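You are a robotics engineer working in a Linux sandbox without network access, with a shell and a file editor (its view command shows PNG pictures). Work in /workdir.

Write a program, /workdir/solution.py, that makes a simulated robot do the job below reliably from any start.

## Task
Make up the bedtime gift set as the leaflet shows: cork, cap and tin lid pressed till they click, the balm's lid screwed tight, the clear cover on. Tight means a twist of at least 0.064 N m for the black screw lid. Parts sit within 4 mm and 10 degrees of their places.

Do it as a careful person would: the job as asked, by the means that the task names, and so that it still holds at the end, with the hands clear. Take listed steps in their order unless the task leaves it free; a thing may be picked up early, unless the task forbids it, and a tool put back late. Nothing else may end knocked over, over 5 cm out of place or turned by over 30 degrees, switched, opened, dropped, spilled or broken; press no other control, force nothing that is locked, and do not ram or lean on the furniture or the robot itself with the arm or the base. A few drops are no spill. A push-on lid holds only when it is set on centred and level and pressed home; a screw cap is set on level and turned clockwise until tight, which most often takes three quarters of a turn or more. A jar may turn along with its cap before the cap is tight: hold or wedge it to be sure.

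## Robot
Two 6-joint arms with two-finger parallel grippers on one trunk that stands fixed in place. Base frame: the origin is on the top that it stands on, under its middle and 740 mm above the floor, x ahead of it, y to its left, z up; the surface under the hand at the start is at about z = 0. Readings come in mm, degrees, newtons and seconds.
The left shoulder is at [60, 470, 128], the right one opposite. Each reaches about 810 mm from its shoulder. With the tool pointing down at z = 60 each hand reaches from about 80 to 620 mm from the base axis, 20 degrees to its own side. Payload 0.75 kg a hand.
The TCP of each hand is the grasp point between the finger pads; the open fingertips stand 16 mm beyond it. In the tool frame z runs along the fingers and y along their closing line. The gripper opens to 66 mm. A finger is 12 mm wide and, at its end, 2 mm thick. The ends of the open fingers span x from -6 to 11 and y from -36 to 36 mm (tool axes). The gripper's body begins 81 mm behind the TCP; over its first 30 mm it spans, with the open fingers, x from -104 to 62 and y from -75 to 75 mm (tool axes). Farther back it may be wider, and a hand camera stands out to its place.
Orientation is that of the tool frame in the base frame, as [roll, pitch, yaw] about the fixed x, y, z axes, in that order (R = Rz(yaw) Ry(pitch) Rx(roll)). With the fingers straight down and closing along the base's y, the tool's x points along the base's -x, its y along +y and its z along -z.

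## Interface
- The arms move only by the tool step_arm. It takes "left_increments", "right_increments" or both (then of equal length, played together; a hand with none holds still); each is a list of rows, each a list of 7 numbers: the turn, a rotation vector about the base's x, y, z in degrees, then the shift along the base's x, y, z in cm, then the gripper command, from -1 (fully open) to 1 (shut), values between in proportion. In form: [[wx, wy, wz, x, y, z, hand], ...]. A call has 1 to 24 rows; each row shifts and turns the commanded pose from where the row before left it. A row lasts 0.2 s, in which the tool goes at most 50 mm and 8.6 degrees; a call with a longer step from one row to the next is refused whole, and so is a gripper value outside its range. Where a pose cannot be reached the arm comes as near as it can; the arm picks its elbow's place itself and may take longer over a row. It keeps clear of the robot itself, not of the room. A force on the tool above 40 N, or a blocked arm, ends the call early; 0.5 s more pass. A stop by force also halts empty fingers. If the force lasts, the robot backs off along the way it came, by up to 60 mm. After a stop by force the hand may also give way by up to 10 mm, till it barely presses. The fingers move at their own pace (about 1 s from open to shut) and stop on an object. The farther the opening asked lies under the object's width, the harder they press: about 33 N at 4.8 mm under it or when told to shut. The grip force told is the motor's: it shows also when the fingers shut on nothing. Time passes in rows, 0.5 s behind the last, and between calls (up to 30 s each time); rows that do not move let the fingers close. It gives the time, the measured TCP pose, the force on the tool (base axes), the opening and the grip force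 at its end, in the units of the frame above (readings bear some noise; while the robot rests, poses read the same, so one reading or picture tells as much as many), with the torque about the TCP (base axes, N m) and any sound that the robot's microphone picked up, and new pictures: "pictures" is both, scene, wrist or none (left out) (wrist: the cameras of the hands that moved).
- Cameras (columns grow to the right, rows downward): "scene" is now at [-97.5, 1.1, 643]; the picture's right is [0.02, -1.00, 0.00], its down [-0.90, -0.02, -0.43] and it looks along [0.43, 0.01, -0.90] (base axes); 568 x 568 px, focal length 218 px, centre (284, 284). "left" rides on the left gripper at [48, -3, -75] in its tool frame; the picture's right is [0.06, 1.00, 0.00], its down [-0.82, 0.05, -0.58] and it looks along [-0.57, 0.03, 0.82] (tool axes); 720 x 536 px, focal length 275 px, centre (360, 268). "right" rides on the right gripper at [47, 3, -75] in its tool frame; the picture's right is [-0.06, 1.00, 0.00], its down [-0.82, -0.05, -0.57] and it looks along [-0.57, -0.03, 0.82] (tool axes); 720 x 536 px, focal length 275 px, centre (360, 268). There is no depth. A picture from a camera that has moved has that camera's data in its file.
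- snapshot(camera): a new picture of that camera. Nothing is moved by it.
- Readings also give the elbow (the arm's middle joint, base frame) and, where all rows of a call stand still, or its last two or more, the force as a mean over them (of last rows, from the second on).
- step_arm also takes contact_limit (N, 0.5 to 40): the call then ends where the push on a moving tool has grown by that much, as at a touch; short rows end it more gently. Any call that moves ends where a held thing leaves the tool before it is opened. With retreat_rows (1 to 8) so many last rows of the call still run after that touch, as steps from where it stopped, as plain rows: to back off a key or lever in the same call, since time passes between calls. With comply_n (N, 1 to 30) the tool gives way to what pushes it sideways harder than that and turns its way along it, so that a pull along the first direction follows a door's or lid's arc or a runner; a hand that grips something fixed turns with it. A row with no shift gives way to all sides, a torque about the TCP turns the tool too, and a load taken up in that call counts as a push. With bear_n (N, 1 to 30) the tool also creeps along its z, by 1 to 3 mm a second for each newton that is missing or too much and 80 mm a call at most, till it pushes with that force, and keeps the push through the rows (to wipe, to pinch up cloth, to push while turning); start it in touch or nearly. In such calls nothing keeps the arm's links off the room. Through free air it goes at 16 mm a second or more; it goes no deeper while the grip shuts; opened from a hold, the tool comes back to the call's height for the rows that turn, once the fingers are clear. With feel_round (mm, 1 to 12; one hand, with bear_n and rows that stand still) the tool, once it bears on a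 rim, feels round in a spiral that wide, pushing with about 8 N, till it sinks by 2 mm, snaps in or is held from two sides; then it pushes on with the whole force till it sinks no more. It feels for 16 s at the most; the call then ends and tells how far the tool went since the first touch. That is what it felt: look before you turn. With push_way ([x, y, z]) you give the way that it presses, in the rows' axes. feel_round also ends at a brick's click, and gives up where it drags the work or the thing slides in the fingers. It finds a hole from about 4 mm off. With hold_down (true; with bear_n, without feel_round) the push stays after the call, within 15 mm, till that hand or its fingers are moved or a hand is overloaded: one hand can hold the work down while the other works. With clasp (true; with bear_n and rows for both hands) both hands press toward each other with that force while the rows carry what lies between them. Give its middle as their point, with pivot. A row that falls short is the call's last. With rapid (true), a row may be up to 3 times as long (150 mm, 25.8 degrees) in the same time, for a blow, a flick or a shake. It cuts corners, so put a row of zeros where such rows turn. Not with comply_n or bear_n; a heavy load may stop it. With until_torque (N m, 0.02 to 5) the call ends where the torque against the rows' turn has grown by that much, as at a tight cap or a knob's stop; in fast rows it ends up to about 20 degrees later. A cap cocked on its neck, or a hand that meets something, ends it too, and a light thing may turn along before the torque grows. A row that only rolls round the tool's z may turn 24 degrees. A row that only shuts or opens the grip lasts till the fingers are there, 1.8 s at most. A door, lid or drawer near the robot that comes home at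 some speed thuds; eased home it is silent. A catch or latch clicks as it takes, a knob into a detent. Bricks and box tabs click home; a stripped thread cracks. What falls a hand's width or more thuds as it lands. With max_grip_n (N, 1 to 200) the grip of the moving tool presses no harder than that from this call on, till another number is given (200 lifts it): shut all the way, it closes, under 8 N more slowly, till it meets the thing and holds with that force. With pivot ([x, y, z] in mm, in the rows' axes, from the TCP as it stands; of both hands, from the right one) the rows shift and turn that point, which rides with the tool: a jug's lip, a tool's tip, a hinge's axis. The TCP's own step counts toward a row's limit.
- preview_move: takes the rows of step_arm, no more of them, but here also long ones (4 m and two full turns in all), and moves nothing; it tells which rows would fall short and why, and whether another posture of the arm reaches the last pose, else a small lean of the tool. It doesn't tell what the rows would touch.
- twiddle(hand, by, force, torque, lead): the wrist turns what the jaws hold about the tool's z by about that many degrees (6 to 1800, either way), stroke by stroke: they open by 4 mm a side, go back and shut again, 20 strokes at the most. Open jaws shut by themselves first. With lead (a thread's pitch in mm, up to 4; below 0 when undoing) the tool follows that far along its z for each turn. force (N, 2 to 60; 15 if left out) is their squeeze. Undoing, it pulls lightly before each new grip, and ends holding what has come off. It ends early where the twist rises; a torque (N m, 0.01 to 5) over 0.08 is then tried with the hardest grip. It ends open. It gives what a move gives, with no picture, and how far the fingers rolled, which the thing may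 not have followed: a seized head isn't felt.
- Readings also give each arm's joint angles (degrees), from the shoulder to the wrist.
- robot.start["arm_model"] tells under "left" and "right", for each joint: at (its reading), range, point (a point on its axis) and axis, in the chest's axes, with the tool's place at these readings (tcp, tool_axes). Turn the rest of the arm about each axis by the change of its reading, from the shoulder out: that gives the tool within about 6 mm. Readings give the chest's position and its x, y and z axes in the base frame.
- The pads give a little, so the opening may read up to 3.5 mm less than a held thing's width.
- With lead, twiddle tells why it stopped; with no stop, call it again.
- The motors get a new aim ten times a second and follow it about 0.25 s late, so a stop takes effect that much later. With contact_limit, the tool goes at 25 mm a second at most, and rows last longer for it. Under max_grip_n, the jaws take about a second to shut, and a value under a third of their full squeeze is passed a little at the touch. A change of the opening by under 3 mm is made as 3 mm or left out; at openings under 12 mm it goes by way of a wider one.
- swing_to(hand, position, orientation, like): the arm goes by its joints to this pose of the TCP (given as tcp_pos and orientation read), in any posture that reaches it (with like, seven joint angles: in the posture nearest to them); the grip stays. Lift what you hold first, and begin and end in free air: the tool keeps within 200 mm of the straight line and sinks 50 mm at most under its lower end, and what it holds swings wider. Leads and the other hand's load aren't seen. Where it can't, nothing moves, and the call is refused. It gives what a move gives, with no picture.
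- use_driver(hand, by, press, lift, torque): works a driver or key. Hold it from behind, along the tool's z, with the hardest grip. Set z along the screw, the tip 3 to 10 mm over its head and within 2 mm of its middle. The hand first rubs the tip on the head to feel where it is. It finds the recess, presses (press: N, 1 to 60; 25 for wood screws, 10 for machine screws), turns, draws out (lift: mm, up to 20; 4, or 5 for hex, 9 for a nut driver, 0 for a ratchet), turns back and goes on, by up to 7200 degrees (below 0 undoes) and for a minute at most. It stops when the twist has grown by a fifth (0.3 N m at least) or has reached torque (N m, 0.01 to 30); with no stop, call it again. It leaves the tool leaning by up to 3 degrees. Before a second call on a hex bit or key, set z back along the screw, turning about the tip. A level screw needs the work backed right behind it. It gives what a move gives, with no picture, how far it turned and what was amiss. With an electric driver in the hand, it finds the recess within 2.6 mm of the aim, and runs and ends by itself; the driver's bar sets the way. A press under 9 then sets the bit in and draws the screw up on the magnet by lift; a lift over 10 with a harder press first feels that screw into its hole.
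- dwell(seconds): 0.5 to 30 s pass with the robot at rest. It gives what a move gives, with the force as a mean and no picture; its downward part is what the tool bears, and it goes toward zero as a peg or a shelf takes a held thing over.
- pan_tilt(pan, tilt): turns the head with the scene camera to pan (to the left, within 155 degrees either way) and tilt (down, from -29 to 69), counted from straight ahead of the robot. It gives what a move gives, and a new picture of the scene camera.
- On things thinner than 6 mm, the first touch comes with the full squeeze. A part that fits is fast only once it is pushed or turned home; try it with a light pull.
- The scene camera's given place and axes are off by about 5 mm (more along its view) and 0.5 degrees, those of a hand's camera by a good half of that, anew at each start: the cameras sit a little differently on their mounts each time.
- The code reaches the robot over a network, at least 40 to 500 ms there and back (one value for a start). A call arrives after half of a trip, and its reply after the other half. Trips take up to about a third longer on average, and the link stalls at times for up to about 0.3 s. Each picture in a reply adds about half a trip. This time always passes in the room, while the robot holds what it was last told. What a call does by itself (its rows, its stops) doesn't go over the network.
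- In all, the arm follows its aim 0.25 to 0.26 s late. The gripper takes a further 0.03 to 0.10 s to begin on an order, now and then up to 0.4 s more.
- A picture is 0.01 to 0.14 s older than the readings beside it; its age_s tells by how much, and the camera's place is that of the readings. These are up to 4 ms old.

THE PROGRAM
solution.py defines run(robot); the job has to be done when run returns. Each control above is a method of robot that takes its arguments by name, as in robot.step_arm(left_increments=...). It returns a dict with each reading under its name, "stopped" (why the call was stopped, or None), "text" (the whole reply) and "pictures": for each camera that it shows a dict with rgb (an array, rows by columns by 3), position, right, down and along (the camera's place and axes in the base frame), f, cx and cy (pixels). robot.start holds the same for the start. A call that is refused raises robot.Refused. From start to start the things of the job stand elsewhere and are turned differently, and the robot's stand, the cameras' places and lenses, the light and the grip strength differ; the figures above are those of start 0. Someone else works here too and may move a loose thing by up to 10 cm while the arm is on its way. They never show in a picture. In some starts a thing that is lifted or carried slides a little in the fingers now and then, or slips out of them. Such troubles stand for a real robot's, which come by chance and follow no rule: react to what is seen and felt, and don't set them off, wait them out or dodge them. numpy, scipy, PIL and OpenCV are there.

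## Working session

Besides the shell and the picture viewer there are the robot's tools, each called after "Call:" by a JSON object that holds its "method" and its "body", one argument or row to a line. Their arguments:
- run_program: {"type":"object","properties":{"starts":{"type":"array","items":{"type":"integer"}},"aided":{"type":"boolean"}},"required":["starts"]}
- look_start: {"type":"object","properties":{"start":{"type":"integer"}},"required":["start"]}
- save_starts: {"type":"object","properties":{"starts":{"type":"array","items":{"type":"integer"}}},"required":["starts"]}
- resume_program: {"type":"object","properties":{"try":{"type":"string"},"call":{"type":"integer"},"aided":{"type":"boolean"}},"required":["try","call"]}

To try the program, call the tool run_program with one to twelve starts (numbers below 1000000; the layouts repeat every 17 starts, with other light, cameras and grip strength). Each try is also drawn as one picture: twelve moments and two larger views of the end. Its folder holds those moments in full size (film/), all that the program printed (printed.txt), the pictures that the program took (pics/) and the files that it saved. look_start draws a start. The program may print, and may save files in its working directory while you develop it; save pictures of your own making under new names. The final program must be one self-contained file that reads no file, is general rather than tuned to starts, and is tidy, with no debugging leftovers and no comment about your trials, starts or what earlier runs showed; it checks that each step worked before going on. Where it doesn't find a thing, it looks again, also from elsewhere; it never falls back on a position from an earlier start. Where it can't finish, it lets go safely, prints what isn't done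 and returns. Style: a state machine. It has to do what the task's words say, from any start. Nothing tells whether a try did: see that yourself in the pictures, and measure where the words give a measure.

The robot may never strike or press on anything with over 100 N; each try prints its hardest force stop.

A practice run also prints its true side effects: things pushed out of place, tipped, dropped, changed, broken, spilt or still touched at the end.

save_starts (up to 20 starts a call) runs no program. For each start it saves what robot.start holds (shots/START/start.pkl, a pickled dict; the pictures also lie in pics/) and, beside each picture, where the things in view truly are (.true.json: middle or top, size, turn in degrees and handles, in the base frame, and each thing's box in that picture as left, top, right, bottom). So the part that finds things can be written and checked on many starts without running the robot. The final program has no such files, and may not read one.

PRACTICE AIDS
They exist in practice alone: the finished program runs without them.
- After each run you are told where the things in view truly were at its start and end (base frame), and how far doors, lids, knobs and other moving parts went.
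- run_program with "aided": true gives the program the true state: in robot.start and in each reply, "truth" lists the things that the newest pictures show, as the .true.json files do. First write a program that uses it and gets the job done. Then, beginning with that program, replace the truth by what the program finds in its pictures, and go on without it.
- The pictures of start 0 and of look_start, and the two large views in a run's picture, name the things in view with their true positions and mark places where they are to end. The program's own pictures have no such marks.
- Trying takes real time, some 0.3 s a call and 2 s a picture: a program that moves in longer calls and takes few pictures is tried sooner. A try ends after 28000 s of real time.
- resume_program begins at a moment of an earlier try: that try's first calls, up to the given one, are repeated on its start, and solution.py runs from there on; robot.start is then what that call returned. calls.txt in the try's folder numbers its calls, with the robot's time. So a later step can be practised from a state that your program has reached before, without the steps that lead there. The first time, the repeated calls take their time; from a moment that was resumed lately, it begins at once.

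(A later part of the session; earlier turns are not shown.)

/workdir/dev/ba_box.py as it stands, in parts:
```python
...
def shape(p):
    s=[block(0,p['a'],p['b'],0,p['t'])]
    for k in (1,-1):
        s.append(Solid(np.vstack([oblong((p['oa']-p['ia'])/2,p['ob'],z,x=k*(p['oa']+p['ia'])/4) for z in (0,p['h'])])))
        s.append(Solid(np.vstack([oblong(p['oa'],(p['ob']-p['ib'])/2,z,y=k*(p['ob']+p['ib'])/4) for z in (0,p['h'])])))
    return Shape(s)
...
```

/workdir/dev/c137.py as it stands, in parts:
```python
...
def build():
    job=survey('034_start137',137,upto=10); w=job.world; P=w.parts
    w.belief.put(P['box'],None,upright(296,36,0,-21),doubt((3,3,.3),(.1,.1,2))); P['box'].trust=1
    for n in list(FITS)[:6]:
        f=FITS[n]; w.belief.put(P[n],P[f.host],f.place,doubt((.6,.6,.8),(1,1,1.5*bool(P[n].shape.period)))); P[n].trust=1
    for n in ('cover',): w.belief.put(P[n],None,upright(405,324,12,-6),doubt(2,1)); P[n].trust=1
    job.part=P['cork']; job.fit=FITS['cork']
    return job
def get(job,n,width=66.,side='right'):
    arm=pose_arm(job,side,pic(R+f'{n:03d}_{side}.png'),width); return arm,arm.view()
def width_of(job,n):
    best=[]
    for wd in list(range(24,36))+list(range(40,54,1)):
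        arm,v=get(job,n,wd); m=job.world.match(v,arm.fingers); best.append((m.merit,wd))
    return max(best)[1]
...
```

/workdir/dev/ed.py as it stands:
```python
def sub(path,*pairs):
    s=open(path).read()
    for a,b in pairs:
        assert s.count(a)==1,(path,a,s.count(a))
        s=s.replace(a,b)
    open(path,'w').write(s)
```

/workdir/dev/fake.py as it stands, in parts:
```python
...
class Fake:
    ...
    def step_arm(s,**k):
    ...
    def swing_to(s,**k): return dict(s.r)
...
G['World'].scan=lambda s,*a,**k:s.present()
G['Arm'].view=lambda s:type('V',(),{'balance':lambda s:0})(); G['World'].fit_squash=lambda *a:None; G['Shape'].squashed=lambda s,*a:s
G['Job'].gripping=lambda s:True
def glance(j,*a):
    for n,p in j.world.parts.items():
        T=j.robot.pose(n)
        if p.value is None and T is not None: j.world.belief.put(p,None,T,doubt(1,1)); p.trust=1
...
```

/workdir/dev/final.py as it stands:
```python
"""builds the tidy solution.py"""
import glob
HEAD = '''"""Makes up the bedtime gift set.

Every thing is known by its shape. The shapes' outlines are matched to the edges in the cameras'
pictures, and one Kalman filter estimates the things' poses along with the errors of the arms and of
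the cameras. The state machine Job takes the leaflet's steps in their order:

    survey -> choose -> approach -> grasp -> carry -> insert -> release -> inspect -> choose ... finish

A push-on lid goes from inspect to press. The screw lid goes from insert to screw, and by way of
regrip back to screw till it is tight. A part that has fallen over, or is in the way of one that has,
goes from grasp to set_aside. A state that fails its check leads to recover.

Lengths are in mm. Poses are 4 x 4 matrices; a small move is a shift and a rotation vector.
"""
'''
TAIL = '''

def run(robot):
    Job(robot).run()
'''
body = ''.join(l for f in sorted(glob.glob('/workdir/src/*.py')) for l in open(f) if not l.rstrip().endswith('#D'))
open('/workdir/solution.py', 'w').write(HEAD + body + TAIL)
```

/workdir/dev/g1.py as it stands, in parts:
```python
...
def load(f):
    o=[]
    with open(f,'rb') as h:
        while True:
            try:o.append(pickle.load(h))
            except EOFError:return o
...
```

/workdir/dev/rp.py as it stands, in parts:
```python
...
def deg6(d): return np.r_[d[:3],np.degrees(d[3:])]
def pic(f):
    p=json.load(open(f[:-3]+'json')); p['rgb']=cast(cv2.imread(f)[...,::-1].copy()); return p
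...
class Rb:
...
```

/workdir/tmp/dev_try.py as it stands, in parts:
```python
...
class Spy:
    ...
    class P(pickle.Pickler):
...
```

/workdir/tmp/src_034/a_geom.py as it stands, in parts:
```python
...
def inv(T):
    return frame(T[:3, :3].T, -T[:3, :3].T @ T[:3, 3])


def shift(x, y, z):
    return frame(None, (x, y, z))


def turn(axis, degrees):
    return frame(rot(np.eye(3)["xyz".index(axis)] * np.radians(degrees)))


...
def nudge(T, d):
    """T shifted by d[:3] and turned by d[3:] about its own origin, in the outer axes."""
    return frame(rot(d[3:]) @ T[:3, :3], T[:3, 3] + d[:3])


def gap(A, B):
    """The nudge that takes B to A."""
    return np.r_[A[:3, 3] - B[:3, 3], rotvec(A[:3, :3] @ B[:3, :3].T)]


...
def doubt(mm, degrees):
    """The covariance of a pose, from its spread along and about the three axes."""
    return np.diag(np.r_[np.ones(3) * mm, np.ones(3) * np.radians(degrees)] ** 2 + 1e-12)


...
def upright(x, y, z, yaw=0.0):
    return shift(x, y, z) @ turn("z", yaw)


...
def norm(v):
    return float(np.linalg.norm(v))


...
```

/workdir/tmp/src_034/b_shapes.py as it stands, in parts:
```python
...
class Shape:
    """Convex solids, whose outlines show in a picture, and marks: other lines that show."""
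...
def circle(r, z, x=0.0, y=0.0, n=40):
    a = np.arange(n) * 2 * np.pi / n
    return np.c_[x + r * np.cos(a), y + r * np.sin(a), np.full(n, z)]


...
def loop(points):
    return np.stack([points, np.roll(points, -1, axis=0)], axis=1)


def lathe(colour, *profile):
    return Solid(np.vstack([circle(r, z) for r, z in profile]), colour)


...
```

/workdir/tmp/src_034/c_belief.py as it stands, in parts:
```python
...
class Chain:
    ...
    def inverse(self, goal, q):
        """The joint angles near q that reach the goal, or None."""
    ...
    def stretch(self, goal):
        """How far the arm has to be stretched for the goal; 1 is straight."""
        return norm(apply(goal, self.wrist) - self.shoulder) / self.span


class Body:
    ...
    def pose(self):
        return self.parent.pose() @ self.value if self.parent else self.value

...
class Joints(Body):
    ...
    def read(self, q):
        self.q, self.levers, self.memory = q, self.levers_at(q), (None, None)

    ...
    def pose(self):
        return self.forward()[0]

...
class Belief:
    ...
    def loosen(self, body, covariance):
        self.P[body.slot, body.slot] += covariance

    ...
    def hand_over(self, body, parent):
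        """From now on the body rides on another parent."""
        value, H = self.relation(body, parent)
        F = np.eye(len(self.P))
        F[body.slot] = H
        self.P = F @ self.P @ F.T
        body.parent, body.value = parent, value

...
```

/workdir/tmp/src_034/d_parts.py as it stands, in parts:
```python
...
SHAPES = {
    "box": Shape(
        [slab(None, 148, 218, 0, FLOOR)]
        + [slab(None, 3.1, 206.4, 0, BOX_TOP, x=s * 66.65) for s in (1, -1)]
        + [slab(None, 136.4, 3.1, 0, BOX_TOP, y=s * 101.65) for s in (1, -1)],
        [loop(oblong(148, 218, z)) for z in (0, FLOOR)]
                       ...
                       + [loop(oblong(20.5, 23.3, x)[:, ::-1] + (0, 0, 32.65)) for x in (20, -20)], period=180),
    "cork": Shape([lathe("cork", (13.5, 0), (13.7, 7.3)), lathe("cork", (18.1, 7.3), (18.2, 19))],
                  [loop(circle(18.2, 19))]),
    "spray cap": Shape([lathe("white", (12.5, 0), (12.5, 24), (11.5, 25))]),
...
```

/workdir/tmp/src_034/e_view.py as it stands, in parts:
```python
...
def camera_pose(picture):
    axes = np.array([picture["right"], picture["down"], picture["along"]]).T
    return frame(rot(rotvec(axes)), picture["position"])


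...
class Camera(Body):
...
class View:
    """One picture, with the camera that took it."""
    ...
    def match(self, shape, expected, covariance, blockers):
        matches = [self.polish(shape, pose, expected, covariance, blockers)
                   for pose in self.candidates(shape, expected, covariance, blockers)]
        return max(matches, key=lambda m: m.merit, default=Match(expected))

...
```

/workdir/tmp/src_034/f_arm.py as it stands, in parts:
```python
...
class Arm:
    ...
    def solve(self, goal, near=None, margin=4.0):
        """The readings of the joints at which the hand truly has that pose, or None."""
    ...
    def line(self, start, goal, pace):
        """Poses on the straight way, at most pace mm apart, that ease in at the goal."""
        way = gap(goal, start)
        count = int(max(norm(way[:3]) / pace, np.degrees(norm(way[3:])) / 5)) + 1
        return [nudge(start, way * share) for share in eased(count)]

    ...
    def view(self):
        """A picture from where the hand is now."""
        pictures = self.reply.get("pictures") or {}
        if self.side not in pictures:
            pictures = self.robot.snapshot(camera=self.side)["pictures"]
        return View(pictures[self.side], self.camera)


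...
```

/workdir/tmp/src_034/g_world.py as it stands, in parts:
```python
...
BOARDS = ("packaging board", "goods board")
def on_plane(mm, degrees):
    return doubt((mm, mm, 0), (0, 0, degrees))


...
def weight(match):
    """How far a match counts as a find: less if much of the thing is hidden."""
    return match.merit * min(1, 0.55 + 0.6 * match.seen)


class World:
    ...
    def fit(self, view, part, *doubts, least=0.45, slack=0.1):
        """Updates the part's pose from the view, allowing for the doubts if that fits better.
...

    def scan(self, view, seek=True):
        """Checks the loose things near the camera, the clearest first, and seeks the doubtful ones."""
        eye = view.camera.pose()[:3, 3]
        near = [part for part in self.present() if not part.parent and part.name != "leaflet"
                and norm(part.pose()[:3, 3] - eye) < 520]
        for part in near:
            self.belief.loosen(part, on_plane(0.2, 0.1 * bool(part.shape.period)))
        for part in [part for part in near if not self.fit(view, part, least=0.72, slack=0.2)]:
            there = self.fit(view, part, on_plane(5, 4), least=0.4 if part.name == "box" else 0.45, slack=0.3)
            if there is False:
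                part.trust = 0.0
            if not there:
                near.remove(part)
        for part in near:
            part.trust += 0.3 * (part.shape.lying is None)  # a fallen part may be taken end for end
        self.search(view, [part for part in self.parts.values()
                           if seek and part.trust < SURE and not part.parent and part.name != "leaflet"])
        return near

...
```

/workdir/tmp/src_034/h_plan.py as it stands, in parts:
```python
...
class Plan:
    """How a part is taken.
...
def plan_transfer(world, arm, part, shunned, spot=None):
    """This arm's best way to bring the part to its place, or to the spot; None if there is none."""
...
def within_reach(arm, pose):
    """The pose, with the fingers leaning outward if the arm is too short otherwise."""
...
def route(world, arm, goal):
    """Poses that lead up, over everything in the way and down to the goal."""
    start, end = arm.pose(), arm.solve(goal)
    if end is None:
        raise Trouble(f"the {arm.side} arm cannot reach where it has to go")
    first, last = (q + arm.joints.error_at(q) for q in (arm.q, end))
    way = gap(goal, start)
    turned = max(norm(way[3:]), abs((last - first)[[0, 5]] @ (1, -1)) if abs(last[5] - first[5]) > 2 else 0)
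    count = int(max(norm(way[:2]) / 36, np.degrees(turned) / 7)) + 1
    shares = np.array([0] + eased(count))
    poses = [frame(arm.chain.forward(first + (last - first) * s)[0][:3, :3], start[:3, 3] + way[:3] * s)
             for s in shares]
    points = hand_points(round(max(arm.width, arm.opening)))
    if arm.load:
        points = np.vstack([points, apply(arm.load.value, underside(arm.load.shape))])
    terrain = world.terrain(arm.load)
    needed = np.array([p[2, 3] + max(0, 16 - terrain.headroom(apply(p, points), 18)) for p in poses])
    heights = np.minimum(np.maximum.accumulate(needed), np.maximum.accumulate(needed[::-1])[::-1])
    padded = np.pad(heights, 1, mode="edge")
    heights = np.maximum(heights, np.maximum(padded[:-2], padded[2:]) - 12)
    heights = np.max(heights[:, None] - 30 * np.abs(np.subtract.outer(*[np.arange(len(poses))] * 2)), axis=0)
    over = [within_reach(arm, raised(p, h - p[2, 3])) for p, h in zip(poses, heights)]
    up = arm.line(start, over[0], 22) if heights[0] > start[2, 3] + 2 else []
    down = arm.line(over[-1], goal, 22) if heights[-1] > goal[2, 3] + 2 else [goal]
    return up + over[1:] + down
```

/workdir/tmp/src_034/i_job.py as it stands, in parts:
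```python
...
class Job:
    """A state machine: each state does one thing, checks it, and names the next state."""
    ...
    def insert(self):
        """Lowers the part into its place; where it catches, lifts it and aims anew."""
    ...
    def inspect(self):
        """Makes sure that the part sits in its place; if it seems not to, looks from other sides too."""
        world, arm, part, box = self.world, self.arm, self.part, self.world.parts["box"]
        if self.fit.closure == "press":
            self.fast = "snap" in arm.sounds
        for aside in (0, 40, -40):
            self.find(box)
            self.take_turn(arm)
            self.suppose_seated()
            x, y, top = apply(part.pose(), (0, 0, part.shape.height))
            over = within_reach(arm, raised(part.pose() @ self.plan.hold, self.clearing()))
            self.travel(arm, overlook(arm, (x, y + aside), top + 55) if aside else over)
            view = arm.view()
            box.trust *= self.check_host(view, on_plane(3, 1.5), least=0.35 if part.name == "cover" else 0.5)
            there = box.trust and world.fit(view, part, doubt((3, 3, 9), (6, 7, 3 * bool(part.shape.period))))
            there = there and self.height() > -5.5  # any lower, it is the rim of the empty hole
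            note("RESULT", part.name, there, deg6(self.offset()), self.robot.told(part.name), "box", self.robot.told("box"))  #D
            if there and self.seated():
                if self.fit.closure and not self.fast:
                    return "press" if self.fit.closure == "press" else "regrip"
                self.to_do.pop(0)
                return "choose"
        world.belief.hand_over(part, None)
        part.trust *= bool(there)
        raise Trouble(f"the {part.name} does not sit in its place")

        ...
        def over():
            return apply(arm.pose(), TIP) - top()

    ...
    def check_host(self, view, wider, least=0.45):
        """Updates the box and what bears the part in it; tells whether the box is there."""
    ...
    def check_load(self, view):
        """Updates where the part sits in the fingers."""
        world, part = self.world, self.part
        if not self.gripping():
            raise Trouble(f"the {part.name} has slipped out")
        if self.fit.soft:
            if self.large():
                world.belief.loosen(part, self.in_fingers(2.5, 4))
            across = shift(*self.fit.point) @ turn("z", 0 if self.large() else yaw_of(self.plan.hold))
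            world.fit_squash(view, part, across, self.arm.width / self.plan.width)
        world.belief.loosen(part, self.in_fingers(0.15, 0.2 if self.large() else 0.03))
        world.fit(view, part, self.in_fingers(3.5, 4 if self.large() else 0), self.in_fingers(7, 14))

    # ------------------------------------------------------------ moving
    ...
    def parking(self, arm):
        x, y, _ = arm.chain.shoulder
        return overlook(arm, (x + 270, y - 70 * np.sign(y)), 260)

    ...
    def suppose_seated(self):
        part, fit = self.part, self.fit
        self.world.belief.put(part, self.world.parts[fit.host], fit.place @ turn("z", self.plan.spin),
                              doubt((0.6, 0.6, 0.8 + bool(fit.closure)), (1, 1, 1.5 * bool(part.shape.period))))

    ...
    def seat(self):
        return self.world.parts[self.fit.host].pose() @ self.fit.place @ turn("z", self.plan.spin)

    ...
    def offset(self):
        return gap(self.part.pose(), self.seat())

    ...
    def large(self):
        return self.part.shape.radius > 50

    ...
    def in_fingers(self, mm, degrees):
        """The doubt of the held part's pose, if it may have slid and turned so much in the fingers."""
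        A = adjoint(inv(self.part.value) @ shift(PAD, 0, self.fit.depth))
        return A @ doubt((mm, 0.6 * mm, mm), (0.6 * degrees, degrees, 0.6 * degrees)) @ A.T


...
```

View /workdir/tmp/o137.png

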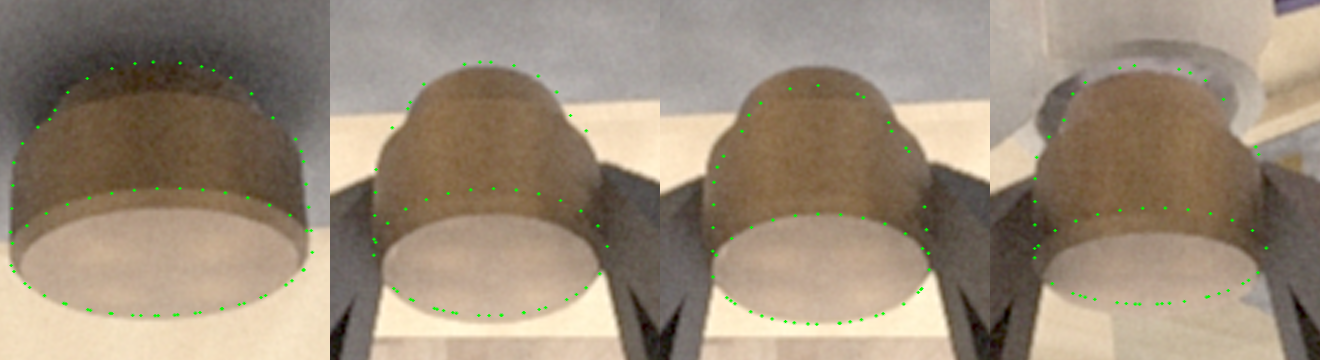

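```bash
cd /workdir && cat > dev/ck.py <<'E'
exec(open('/workdir/dev/rp.py').read())
C={132:(239,-454),133:(218,-450),134:(229,-470),135:(233,-462),137:(235,-447),138:(244,-445),139:(229,-442),140:(231,-439),141:(239,-451),142:(246,-468),143:(218,-458)}
def mk(r,z,marks):
    return Shape([lathe("cork", (13.5, 0), (13.7, 7.3)), lathe("cork", (18.1, 7.3), (18.2, 19),(r,z))],[loop(circle(*m)) for m in marks])
data=[]
for s,xy in C.items():
    got=[]
    for f in sorted(glob.glob(f'/workdir/runs/034_start{s}/pics/*_right.json')):
        j=json.load(open(f)); T=inv(camera_pose(j))@upright(*xy,12,0); p=T[:3,3]
        if norm(p)<175 and p[2]>30 and abs(p[0]/p[2])<.25 and -0.85<p[1]/p[2]<0.2: got.append((f,T))
    for f,T in got[:3]:
        v=View(pic(f[:-4]+'png'),Camera()); m=v.match(SHAPES['cork'],T,doubt((7,7,3),(1,1,0)),[])
        m=v.match(SHAPES['cork'],m.pose,doubt((1,1,1),(1,1,0)),[])
        if m.support>.5: data.append((s,os.path.basename(f)[:3],v,m.pose,m.support))
print([(d[0],d[1],round(d[4],2),round(np.degrees(np.arcsin(inv(d[3])[2,3]/norm(d[3][:3,3]))))) for d in data])
def ev(sh): return np.array([d[2].match(sh,d[3],doubt((1,1,1),(1,1,0)),[]).support for d in data])
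b=ev(SHAPES['cork']); print('old',b.mean(),b.min())
for r in (16.4,16.7,17,17.3):
    for z in (19.8,20.2,20.6):
        a=ev(mk(r,z,[(r,z)])); c=ev(mk(r,z,[(r,z),(18.2,19)])); print(r,z,'top only %.3f %.2f both %.3f %.2f'%(a.mean(),a.min(),c.mean(),c.min()))
pickle.dump([(d[0],d[1],d[3]) for d in data],open('/workdir/tmp/ck.pkl','wb'))
E
time python3 dev/ck.py
```

```text
[(132, '160', np.float64(0.88), 57), (132, '161', np.float64(0.83), 49), (132, '162', np.float64(0.79), 41), (133, '149', np.float64(0.87), 73), (133, '150', np.float64(0.87), 70), (133, '151', np.float64(0.84), 66), (134, '144', np.float64(0.92), 74), (134, '146', np.float64(0.9), 70), (134, '147', np.float64(0.84), 66), (135, '145', np.float64(0.94), 73), (135, '147', np.float64(0.9), 71), (135, '148', np.float64(0.83), 66), (137, '137', np.float64(0.85), 51), (137, '138', np.float64(0.69), 42), (137, '139', np.float64(0.74), 34), (138, '155', np.float64(0.88), 76), (138, '157', np.float64(0.89), 71), (138, '158', np.float64(0.84), 67), (139, '194', np.float64(0.91), 73), (139, '196', np.float64(0.9), 71), (139, '197', np.float64(0.86), 66), (140, '137', np.float64(0.86), 58), (140, '138', np.float64(0.84), 50), (140, '139', np.float64(0.84), 50), (141, '148', np.float64(0.92), 74), (141, '150', np.float64(0.91), 70), (141, '151', np.float64(0.85), 67), (142, '145', np.float64(0.9), 66), (142, '146', np.float64(0.85), 60), (142, '147', np.float64(0.83), 55), (143, '147', np.float64(0.9), 75), (143, '148', np.float64(0.91), 71), (143, '149', np.float64(0.86), 67)]
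old 0.8621201051126046 0.6850623140851867
16.4 19.8 top only 0.736 0.64 both 0.753 0.63
16.4 20.2 top only 0.782 0.71 both 0.789 0.72
16.4 20.6 top only 0.794 0.73 both 0.783 0.72
16.7 19.8 top only 0.800 0.71 both 0.776 0.62
16.7 20.2 top only 0.813 0.73 both 0.808 0.73
16.7 20.6 top only 0.790 0.70 both 0.806 0.74
17 19.8 top only 0.727 0.65 both 0.700 0.63
17 20.2 top only 0.723 0.65 both 0.699 0.62
17 20.6 top only 0.754 0.70 both 0.743 0.68
17.3 19.8 top only 0.676 0.61 both 0.665 0.62
17.3 20.2 top only 0.736 0.67 both 0.687 0.63
17.3 20.6 top only 0.759 0.69 both 0.695 0.63
real	0m38.936s
user	1m7.640s
sys	0m0.891s
```

```bash
cd /workdir && grep -h -o '"name": "cork stopper"[^}]*' shots/137/pics/*.true.json | head -1; cat > dev/ck2.py <<'E'
exec(open('/workdir/dev/rp.py').read())
from scipy.optimize import minimize
data=[(View(pic(f'/workdir/runs/034_start{s}/pics/{n}_right.png'),Camera()),T) for s,n,T in pickle.load(open('/workdir/tmp/ck.pkl','rb'))]
def mk(p,both=True):
    r,z,R,Z,h,R2=p
    return Shape([lathe("cork", (13.5, 0), (13.7, h)), lathe("cork", (R2, h), (R, Z),(r,z))],[loop(circle(r,z)),loop(circle(R,Z))][:1+both])
def ev(sh): return np.array([v.match(sh,T,doubt((1,1,1),(1,1,0)),[]).support for v,T in data])
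p=np.array([16.6,20.4,18.2,19,7.3,18.1]); best=ev(mk(p)).mean()
for step in (.3,.15):
  for rep in range(2):
    for i in (0,1,3,4,5):
        for s in (1,-1):
            q=p.copy(); q[i]+=s*step; e=ev(mk(q)).mean()
            if e>best: best,p=e,q; break
    print(p,best,flush=True)
print(ev(mk(p))); print(ev(SHAPES['cork']))
E
time python3 dev/ck2.py
```

```text
"name": "cork stopper", "centre": [235.0, -447.0, 22.0], "size": [36.0, 36.0, 20.0], "yaw": 97.0, "tilt": 0, "foot_top_z": [12.0, 33.0]
[ 16.6  20.4  18.2  19.    7.3  18.1] 0.8242954002780898
[ 16.6  20.4  18.2  19.    7.3  18.1] 0.8242954002780898
[ 16.6  20.4  18.2  19.    7.3  18.1] 0.8242954002780898
[ 16.6  20.4  18.2  19.    7.3  18.1] 0.8242954002780898
[ 0.83  0.84  0.88  0.77  0.78  0.76  0.83  0.85  0.81  0.85  0.85  0.77  0.82  0.78  0.85  0.85  0.85  0.82  0.84  0.84  0.81  0.82  0.85  0.83  0.82  0.87  0.82  0.81  0.78  0.82  0.81  0.87  0.83]
[ 0.87  0.83  0.79  0.87  0.87  0.84  0.92  0.9   0.84  0.94  0.91  0.83  0.85  0.69  0.74  0.89  0.9   0.84  0.91  0.9   0.85  0.86  0.84  0.84  0.92  0.91  0.85  0.9   0.85  0.83  0.9   0.91  0.86]
real	0m59.488s
user	1m49.204s
sys	0m0.583s
```

```bash
cd /workdir && for f in runs/0{17,19,20,23,24,25,33}_start*/log.txt; do awk -v f=$f '/STATE/{st=$4; p=$5} /wide/ && / ok / && st ~ /grasp|carry|insert/ && !/fit box/ && $4==p {s=$0; sub(/.*\[/,"",s); sub(/\]/,"",s); split(s,a," "); if (a[1]*a[1]+a[2]*a[2]>6) print substr(f,6,12), st, $0}' $f; done | tr -s ' ' | cut -c1-150 | head -50; cat dev/ed.py
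```

```text
023_start0/l grasp 132 380 fit balm jar ok s0.73 v1.00 u10 wide [ 6.56 0.05 9.26 0.07 -0.18 -0.09]
023_start0/l grasp 141 400 fit balm jar ok s0.72 v1.00 u9 wide [ 5.29 -0. 8.52 0.07 -0.41 -0.2 ]
023_start10/ insert 138 471 fit candle tin ok s0.50 v1.00 u0 wide [ 1.55 2.05 -2.22 1.29 0.65 2.6 ]
023_start10/ insert 141 479 fit candle tin ok s0.56 v0.80 u0 wide [-2.83 -3.47 2.94 -3.65 0.88 -0.21]
023_start10/ insert 146 491 fit candle tin ok s0.53 v0.82 u0 wide [ 3.5 1.15 1.69 2.54 -5.58 0.02]
023_start13/ insert 212 506 fit green roll-on ok s0.63 v0.83 u2 wide [ -0.88 -10.9 8.43 -9.29 1.25 1.67]
023_start15/ insert 161 604 fit tea caddy ok s0.56 v1.00 u7 wide [ 8.02 -2.55 16.21 -2.82 -15.21 -0.19]
023_start15/ insert 177 656 fit tea caddy ok s0.49 v0.95 u15 wide [ 0.47 7.78 10.68 0.02 0.02 -0.05]
023_start5/l grasp 183 690 fit balm jar ok s0.61 v1.00 u9 wide [-5.1 -0.89 0.18 -0.02 -1.07 1.57]
023_start5/l grasp 196 743 fit balm jar ok s0.50 v1.00 u15 wide [-2.6 -4.55 -1.3 -0.02 -0.64 -0.51]
024_start12/ grasp 130 346 fit green roll-on ok s0.77 v0.97 u0 wide [ 3.3 0.15 1.89 2.32 -2.04 0.46]
025_start1/l grasp 185 526 fit green roll-on ok s0.78 v0.97 u1 wide [ 3.67 -0.74 2.12 -3.7 -1.95 -0.27]
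025_start9/l grasp 161 847 fit tea caddy ok s0.41 v0.88 u5 wide [ 0.6 2.63 -0.16 0.02 0. 6.26]
025_start9/l grasp 195 1062 fit purple roll-on ok s0.77 v0.99 u0 wide [ 3.5 -1.1 1.18 -2.65 -2.07 1.06]
033_start558 insert 263 694 fit purple roll-on ok s0.65 v0.75 u0 wide [ 0.51 2.69 -2.07 0.98 0.13 -3.73]
def sub(path,*pairs):
    s=open(path).read()
    for a,b in pairs:
        assert s.count(a)==1,(path,a,s.count(a))
        s=s.replace(a,b)
    open(path,'w').write(s)
```

```bash
cd /workdir && python3 - <<'E'
import sys; sys.path.insert(0,'dev')
from ed import sub
sub('src/d_parts.py',('''lathe("cork", (18.1, 7.3), (18.2, 19))],
                  [loop(circle(18.2, 19))]),''','''lathe("cork", (18.1, 7.3), (18.2, 19), (16.6, 20.4))],
                  [loop(circle(18.2, 19)), loop(circle(16.6, 20.4))]),'''))
sub('src/i_job.py',('''        world.fit(view, part, self.in_fingers(3.5, 4 if self.large() else 0), self.in_fingers(7, 14))
''','''        sunk = doubt((0, 0, 3.2), 0)  # its weight, or what it meets, moves it up or down
        world.fit(view, part, self.in_fingers(1.5, 4 * self.large()) + sunk, self.in_fingers(2, 14) + 6 * sunk)
'''))
sub('src/h_plan.py',('''    up = arm.line(start, over[0], 22) if heights''','''    up = arm.line(within_reach(arm, start), over[0], 22) if heights'''))
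E
sed -n 1,100p src/a_geom.py | grep -n -A8 "def doubt"; python3 dev/c137.py 2>&1 | cut -c1-150 | head -42
```

```text
78:def doubt(mm, degrees):
79-    """The covariance of a pose, from its spread along and about the three axes."""
80-    return np.diag(np.r_[np.ones(3) * mm, np.ones(3) * np.radians(degrees)] ** 2 + 1e-12)
81-
82-
83-def yaw_of(T):
84-    return np.degrees(np.arctan2(T[1, 0], T[0, 0]))
85-
86-
     salts jar True s0.91 v0.31  [ 0.62  0.11  0.67  0.12 -0.41 -0.02]
     salts jar True s0.83 v0.49  [ 0.37 -0.02 -0.06 -0.25 -0.06 -0.01]
     salts jar True s0.87 v0.64  [ 0.03 -0.13 -0.13 -0.14  0.11 -0.01]
     cork True s0.82 v1.00  [ 0.44 -0.35  1.06  0.05 -0.18 -0.01]
     cork True s0.78 v1.00  [-0.16 -0.28  0.24 -0.08 -0.07  0.  ]
     cork True s0.85 v1.00  [-0.11  0.12 -0.04 -0.01 -0.04  0.  ]
width 27
hold [ -0.28   5.44  50.27 -27.9  -27.21 -87.31] 35.154410378487064
     cork True s0.76 v0.87  [-0.15 -0.61  0.2   0.18 -0.11  0.04]
142 offset [-109.83 -537.98  -25.99    0.48    0.52] in hand [-0.12 -0.57  0.19  0.16 -0.09  0.03] room 12
     cork True s0.64 v0.87  [ 0.04  0.14  0.07  0.02 -0.03  0.  ]
     salts jar True s0.82 v0.75  [ 0.01  0.55 -0.24 -0.07  0.15  0.02]
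144 offset [-6.3   2.46 36.99  0.79  2.73] in hand [-0.11 -0.39  0.27  0.17 -0.12  0.04] room 12
     cork True s0.64 v0.87  [ 0.04  0.13  0.05  0.    0.03 -0.04]
     salts jar True s0.67 v0.50  [-0.14  0.21 -0.13  0.03  0.19  0.02]
146 offset [ 2.2  -0.64 11.91  0.99  2.47] in hand [-0.09 -0.29  0.31  0.18 -0.09  0.  ] room 12
     cork True s0.67 v0.89  [ 0.    0.17  0.05  0.03 -0.01  0.02]
     salts jar True s0.69 v0.51  [-0.02 -0.08 -0.08 -0.07  0.07  0.  ]
148 offset [-0.18  2.22 13.25  0.51  1.94] in hand [-0.09 -0.15  0.35  0.21 -0.1   0.02] room 12
     cork False s0.31 v0.73  [ 0.01  0.02 -0.05 -0.03 -0.03 -0.05]
     salts jar True s0.55 v0.38  [ 0.3  -0.83  0.08 -0.03  0.08 -0.04]
155 offset [ 1.62  1.97  1.45  1.1   3.64] in hand [-0.09 -0.16  0.36  0.21 -0.1   0.02] room 0
     cork True s0.58 v0.88 wide [ 0.05  1.49  0.47  5.36  0.61 -6.52]
     salts jar True s0.65 v0.33  [-0.23 -0.62 -0.11  0.06  0.08 -0.02]
157 offset [-6.02 -7.03 14.43  5.6   0.18] in hand [ 0.06  0.04  0.83  5.57  0.52 -6.5 ] room 12
     cork True s0.64 v0.83  [-0.04  0.16  0.17 -0.1   0.    0.05]
     salts jar True s0.61 v0.16  [-0.08 -0.01 -0.02  0.01  0.08 -0.  ]
161 offset [-5.31 -7.01  7.6   5.2   0.48] in hand [ 0.06  0.2   1.01  5.49  0.53 -6.45] room 8
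     cork True s0.58 v0.79  [-0.02  0.    0.01  0.    0.   -0.04]
     salts jar True s0.62 v0.16  [ 0.03 -0.15 -0.05  0.01  0.04 -0.  ]
163 offset [-6.16 -9.05  9.16  4.69  0.21] in hand [ 0.06  0.22  1.04  5.5   0.54 -6.5 ] room 12
     cork True s0.57 v0.79  [-0.06  0.07  0.04 -0.01  0.05  0.19]
     salts jar True s0.59 v0.19  [ 0.02  0.22  0.06  0.01  0.02  0.01]
165 offset [-5.26 -9.31 11.52  4.73 -0.07] in hand [ 0.04  0.29  1.08  5.49  0.58 -6.3 ] room 8
     cork True s0.55 v0.79  [ 0.08  0.04  0.03  0.01  0.02 -0.21]
     salts jar True s0.57 v0.17  [ 0.   -0.4   0.01 -0.01  0.05 -0.02]
173 offset [-3.77 -6.06  7.48  3.89  0.02] in hand [ 0.09  0.32  1.11  5.49  0.6  -6.51] room 8
     cork True s0.63 v0.85  [-0.02  0.02  0.01  0.04  0.03 -0.02]
     salts jar True s0.61 v0.14  [-0.08  0.15  0.   -0.    0.01  0.01]
175 offset [-8.05 -7.17 10.17  4.61  0.26] in hand [ 0.08  0.34  1.12  5.52  0.62 -6.53] room 8
     cork True s0.56 v0.81  [-0.02 -0.11 -0.03  0.02  0.01  0.09]
     salts jar True s0.57 v0.19  [ 0.08  0.19  0.04 -0.01  0.02  0.01]
```

```bash
cd /workdir && cat > dev/c137d.py <<'E'
exec(open('/workdir/dev/c137.py').read().split("if __name__")[0])
job=build(); w=job.world; P=w.parts; cork=P['cork']
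for n in (124,126,135,144,188):
    arm,v=get(job,n,width_of(job,n)); job.check_host(v,on_plane(5,2.5))
job.arm=arm; job.plan=Plan(arm,cork,np.eye(4),(0,0,14),35)
for n,side in ((226,'right'),(227,'right'),(228,'right'),(232,'left'),(233,'left'),(234,'left'),(235,'left')):
    arm,v=get(job,n,52 if side=='right' else 66,side); job.suppose_seated()
    if side=='left': w.fit(v,arm.fingers,least=.7)
    job.check_host(v,on_plane(3,1.5))
    def show(tag,m):
        d=deg6(gap(v.camera.pose()@m.pose,job.seat())); print(n,tag,'s%.2f v%.2f m%.2f'%(m.support,m.seen,m.merit),d[:5])
    show('normal',w.match(v,cork,doubt((3,3,9),(6,7,0))))
    show('wide15',w.match(v,cork,doubt((5,5,6),(15,15,0))))
    show('wide25',w.match(v,cork,doubt((6,6,6),(25,25,0))))
    best=None
    for yaw in range(0,360,45):
        job.suppose_seated(); cork.value=cork.value@shift(0,0,12)@turn('z',yaw)@turn('y',25)@turn('z',-yaw)@shift(0,0,-7)
        m=w.match(v,cork,doubt(3,(8,8,0)))
        if best is None or weight(m)>weight(best): best=m
    job.suppose_seated(); show('multi',best)
E
python3 dev/c137d.py
```

```text
226 normal s0.35 v0.90 m0.31 [  3.09  -0.56  -0.04   8.68 -17.2 ]
226 wide15 s0.30 v0.94 m0.29 [  2.69  -1.     0.38   9.88 -16.08]
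226 wide25 s0.29 v0.70 m0.27 [  4.91   6.99  -6.31  16.36 -12.08]
226 multi s0.69 v0.98 m0.64 [ -3.01  -9.13   8.05 -45.56  14.78]
227 normal s0.43 v0.74 m0.41 [  1.22   3.33 -10.21   6.16  -3.24]
227 wide15 s0.40 v0.96 m0.40 [ 0.51 -3.3  -4.    2.47 -8.16]
227 wide25 s0.46 v0.43 m0.44 [  3.53   6.24 -13.44   3.02  -3.43]
227 multi s0.65 v0.80 m0.61 [ -2.16  -7.81   5.51 -46.42  15.67]
228 normal s0.35 v1.00 m0.33 [-4.69 -3.85 -2.73  5.85  3.42]
228 wide15 s0.33 v1.00 m0.32 [-2.82 -5.75 -1.39  3.68 -1.56]
228 wide25 s0.35 v1.00 m0.35 [-2.35 -1.13  2.81 18.99 -3.94]
228 multi s0.67 v0.80 m0.62 [ -2.89  -8.03   5.26 -46.56  16.08]
232 normal s0.00 v0.00 m0.00 [-0.  0.  0. -0.  0.]
232 wide15 s0.00 v0.00 m0.00 [-0.  0.  0. -0.  0.]
232 wide25 s0.00 v0.00 m0.00 [-0.  0.  0. -0.  0.]
232 multi s0.00 v0.00 m0.00 [-2.78  1.05  5.65  8.55 23.49]
233 normal s0.45 v1.00 m0.44 [  1.76   0.11   0.09   2.91 -11.32]
233 wide15 s0.45 v0.60 m0.43 [-4.85 -1.2   6.91 -8.03  0.53]
233 wide25 s0.44 v0.86 m0.44 [  5.19  -1.47  -1.68  -0.73 -18.15]
233 multi s0.48 v0.99 m0.47 [ -1.39  -5.48   3.86 -19.55  -7.43]
234 normal s0.46 v0.87 m0.41 [  1.48  -1.87  -4.33 -21.1    1.97]
234 wide15 s0.46 v1.00 m0.43 [  5.41   6.68  10.62  12.91 -10.28]
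234 wide25 s0.51 v0.39 m0.50 [ 1.84  8.11 -5.78 20.29 -2.67]
234 multi s0.75 v0.74 m0.70 [ -3.65 -10.24   4.08 -44.98  14.95]
235 normal s0.00 v0.00 m0.00 [-0.  0.  0. -0. -0.]
235 wide15 s0.00 v0.00 m0.00 [-0.  0.  0. -0. -0.]
235 wide25 s0.00 v0.00 m0.00 [-0.  0.  0. -0. -0.]
235 multi s0.00 v0.00 m0.00 [-2.78  1.06  5.65  8.59 23.48]
```

```bash
cd /workdir && python3 - <<'E'
import sys; sys.path.insert(0,'dev')
from ed import sub
sub('src/i_job.py',('''            there = box.trust and world.fit(view, part, doubt((3, 3, 9)''','''            if box.trust and self.fit.closure and not (self.fast or self.turned):
                world.suppose_cocked(view, part)
            there = box.trust and world.fit(view, part, doubt((3, 3, 9)'''))
sub('src/g_world.py',('''    def scan(self, view, seek=True):''','''    def suppose_cocked(self, view, lid):
        """Lets the lid lie aslant on its neck, if the view bears that out clearly better."""
        level, middle, loose = lid.value, shift(0, 0, lid.shape.height / 2), doubt((3, 3, 5), (8, 8, 0))

        def merit(value):
            lid.value = value
            return weight(self.match(view, lid, loose)) + 0.15 * (value is level)

        if merit(level) < 0.75:
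            aslant = [nudge(level @ middle, np.r_[0, 0, 4, axis]) @ inv(middle) for axis in circle(0.5, 0, n=8)]
            lid.value = max([level] + aslant, key=merit)
            self.belief.loosen(lid, loose * (lid.value is not level))
            note("cocked", lid.value is not level)  #D

    def scan(self, view, seek=True):'''))
E
grep -n -A4 "def nudge" src/a_geom.py
cat > dev/c137e.py <<'E'
exec(open('/workdir/dev/c137d.py').read().split("for n,side in")[0])
for n,side in ((226,'right'),(227,'right'),(228,'right')):
    arm,v=get(job,n,52); job.suppose_seated(); job.check_host(v,on_plane(3,1.5))
    t=time.time(); w.suppose_cocked(v,cork); r=w.fit(v,cork,doubt((3,3,9),(6,7,0))); print(n,r,deg6(job.offset()),time.time()-t)
w.belief.hand_over(cork,None)
def note(*a): print(*a)
for a in w.arms.values(): print(a.side, plan_transfer(w,a,cork,[]))
E
python3 dev/c137e.py; ./build.sh dev/trace.py dev/main.py; nproc; python3 dev/fake.py 136 129 137
```

```text
50:def nudge(T, d):
51-    """T shifted by d[:3] and turned by d[3:] about its own origin, in the outer axes."""
52-    return frame(rot(d[3:]) @ T[:3, :3], T[:3, 3] + d[:3])
53-
54-
226 True [ -3.09  -9.29   8.24 -46.06  15.18   0.24] 0.8928864002227783
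227 True [ -1.95  -7.59   5.57 -45.78  15.06   0.24] 0.7548558712005615
228 True [ -2.9   -8.06   5.42 -46.41  16.11   0.05] 0.8475773334503174
plan left cork cost 4.310638138924333 yaw -87.7693694945541 -94.95489502801074 lean 49.55731582871273 spin 0.0 stretch 0.8300775904616653
left <__main__.Plan object at 0x7f7f4672bcf0>
right None
2
survey: the left arm cannot reach where it has to go
survey: the left arm cannot reach where it has to go
survey: the left arm cannot reach where it has to go
survey: the left arm cannot reach where it has to go
survey: the left arm cannot reach where it has to go
survey: the left arm cannot reach where it has to go
survey: the left arm cannot reach where it has to go
finish: the left arm cannot reach where it has to go
finish: the left arm cannot reach where it has to go
finish: the left arm cannot reach where it has to go
finish: the left arm cannot reach where it has to go
finish: the left arm cannot reach where it has to go
Not done: foam, salts jar, mist bottle, candle tin, tin lid, spray cap, cork, balm jar, tea caddy, screw lid, green roll-on, purple roll-on, cover
136 sim 0 cpu 0 calls 0Traceback (most recent call last):
  File "/workdir/dev/fake.py", line 45, in <module>
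    G['run'](f); print(n,'sim',round(f.t),'cpu',round(time.process_time()-t),'calls',G['DEV']['calls'],flush=True)
    ~~~~~~~~^^^
  File "solution.py", line 2237, in run
    Job(Spy(robot)).run()
    ~~~~~~~~~~~~~~~~~~~^^
  File "solution.py", line 1563, in run
    state = getattr(self, state)()
  File "solution.py", line 1772, in inspect
    world.suppose_cocked(view, part)
    ~~~~~~~~~~~~~~~~~~~~^^^^^^^^^^^^
  File "solution.py", line 1134, in suppose_cocked
    if merit(level) < 0.75:
       ~~~~~^^^^^^^
  File "solution.py", line 1132, in merit
    return weight(self.match(view, lid, loose)) + 0.15 * (value is level)
                  ~~~~~~~~~~^^^^^^^^^^^^^^^^^^
  File "solution.py", line 1086, in match
    pose, covariance = self.belief.guess(part, view.camera)
                                               ^^^^^^^^^^^
AttributeError: 'V' object has no attribute 'camera'
```

```bash
cd /workdir && sed -i "s/G\['World'\].fit_squash=lambda \*a:None;/G['World'].fit_squash=G['World'].suppose_cocked=lambda *a:None;/" dev/fake.py && cat > dev/c136.py <<'E'
exec(open('/workdir/dev/rp.py').read())
rb=Rb(136); job=Job(rb); w=job.world
for arm in w.arms.values(): w.fit(arm.view(),arm.fingers,least=.7)
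job.glance(rb.start,'box',*BOARDS)
for arm in w.arms.values(): w.scan(arm.view(),seek=False)
arm=w.arms['left']; print(arm.chain.stretch(arm.pose()),np.degrees(arm.q),arm.pose()[:3,3], arm.chain.span)
goal=job.parking(arm); print(arm.solve(goal))
q=arm.q
for p in route(w,arm,goal):
    q1=arm.solve(p,q,margin=1.); r=arm.chain.inverse(p,q); print(p[:3,3],'%.4f'%arm.chain.stretch(p),None if q1 is None else np.degrees(q1), None if r is None else np.degrees(r))
    if q1 is not None: q=q1
E
python3 dev/c136.py | head -9
```

```text
0.9998183901231397 [  64.33   52.12    7.83    0.    120.83   64.19] [280.   -15.29 221.37] 605.8971221186106
[ 0.24 -0.25  1.75 -0.02  1.68 -0.1 ]
[ 284.17   19.33  224.59] 0.9602 None [ 63.14  64.21 -21.19   1.55 136.2   66.62]
[ 288.33   53.94  227.81] 0.9227 None [ 60.85  68.82 -34.11   1.67 144.55  63.07]
[ 292.5    88.56  231.02] 0.8874 None [ 58.26  71.66 -43.66   1.82 151.3   59.2 ]
[ 296.67  123.17  234.24] 0.8546 None [ 55.34  73.5  -51.33   2.   157.2   55.  ]
[ 300.83  157.79  237.46] 0.8245 None [ 52.02  74.61 -57.69   2.27 162.5   50.48]
[ 305.    192.41  240.68] 0.7975 None [ 48.27  75.18 -62.99   2.7  167.32  45.66]
[ 309.17  227.02  243.9 ] 0.7738 None [ 44.01  75.3  -67.38   3.47 171.66  40.66]
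```

```bash
cd /workdir; cat > solution.py <<'E'
def run(robot):
    def show(tag, r): print(tag, r['left_joint angles'], r['left_tcp_pos'], r['stopped'], [k for k in r if 'reach' in k])
    show('start', robot.start)
    for k in range(4):
        show(k, robot.step_arm(left_increments=[[0, 0, 0, -0.2, 0.8, 0.1, -1]] * (1 + k), pictures='none'))
    try:
        show('swing', robot.swing_to(hand='left', position=[280, 130, 235], orientation=[180, 0, 180], like=[57, 20, 0, 70, 0, 90, 57]))
    except robot.Refused as e:
        print('refused', e)
E
```

```text
(no output)
```

Call:
{"method": "run_program", "body": {
  "starts": [136],
  "aided": true
}}

```text
start 136: the program ran to its end; ended at 7 s after 5 calls; force stops 2, the hardest at 40 N; side effects: none; picture: runs/036_start136/film.png
truly, at the start (base frame, mm): purple gift box base middle [304.0, -73.0, 17.0], turned -82.0 degrees; pink foam insert middle [242.0, 387.0, 22.0], turned -108.0 degrees; bath salts jar middle [410.0, -458.0, 44.0], turned -99.0 degrees; pillow mist bottle middle [424.0, -374.0, 57.0], turned -99.0 degrees; travel candle tin middle [432.0, -294.0, 36.0], turned -99.0 degrees; purple roll-on oil middle [276.0, -441.0, 47.0], turned -99.0 degrees; green roll-on oil middle [369.0, -274.0, 47.0], turned -99.0 degrees; square balm jar middle [350.0, -402.0, 35.0], turned -91.0 degrees; teal tea caddy middle [359.0, -336.0, 42.0], turned -105.0 degrees; clear gift cover middle [401.0, 334.0, 73.0], turned -108.0 degrees; cork stopper middle [212.0, -425.0, 22.0], turned 81.0 degrees; white spray cap middle [231.0, -312.0, 25.0], turned 81.0 degrees; copper tin lid middle [304.0, -268.0, 18.0], turned 81.0 degrees; black screw lid middle [283.0, -366.0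, 19.0], turned 81.0 degrees; gift goods board middle [325.0, -358.0, 6.0], turned -99.0 degrees; gift set leaflet middle [604.0, -33.0, 133.0], turned -90.0 degrees
truly, at the end (base frame, mm): purple gift box base middle [304.0, -73.0, 17.0], turned -82.0 degrees; pink foam insert middle [242.0, 387.0, 22.0], turned -108.0 degrees; bath salts jar middle [410.0, -458.0, 44.0], turned -99.0 degrees; pillow mist bottle middle [424.0, -374.0, 57.0], turned -99.0 degrees; travel candle tin middle [432.0, -294.0, 36.0], turned -99.0 degrees; purple roll-on oil middle [276.0, -441.0, 47.0], turned -99.0 degrees; green roll-on oil middle [369.0, -274.0, 47.0], turned -99.0 degrees; square balm jar middle [350.0, -402.0, 35.0], turned -91.0 degrees; teal tea caddy middle [359.0, -336.0, 42.0], turned -105.0 degrees; clear gift cover middle [401.0, 334.0, 73.0], turned -108.0 degrees; cork stopper middle [212.0, -425.0, 22.0], turned 81.0 degrees; white spray cap middle [231.0, -312.0, 25.0], turned 81.0 degrees; copper tin lid middle [304.0, -268.0, 18.0], turned 81.0 degrees; black screw lid middle [283.0, -366.0, 19.0], turned 81.0 degrees; gift goods board middle [325.0, -358.0, 6.0], turned -99.0 degrees; gift packaging board middle [325.0, 360.0, 6.0], turned -108.0 degrees
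start [64.3, 51.8, 0.0, 8.5, 0.0, 120.6, 64.2] [289.8, -7.9, 215.7] None []
0 [64.2, 53.9, 0.0, 4.2, 0.1, 124.8, 64.2] [286.9, -0.2, 216.0] stopped in row 1 (left hand): the force on the tool passed its limit at 40 N (the readings are from after the stop); the commanded pose is now the measured one []
1 [64.2, 53.8, 0.0, 4.3, 0.2, 125.3, 64.2] [286.0, 1.4, 216.0] stopped in row 2 (left hand): the force on the tool passed its limit at 40 N (the readings are from after the stop); the commanded pose is now the measured one ['left hand out of reach, approached as far as the arm can']
2 [64.2, 53.9, 0.0, 4.3, 0.2, 125.3, 64.2] [286.0, 1.5, 215.8] None ['left hand out of reach, approached as far as the arm can']
3 [64.2, 53.9, 0.0, 4.3, 0.2, 125.4, 64.2] [286.0, 1.6, 215.7] None ['left hand out of reach, approached as far as the arm can']
swing [57.1, 11.4, 0.0, 76.8, 0.1, 94.1, 57.1] [281.9, 126.0, 220.6] None []
```

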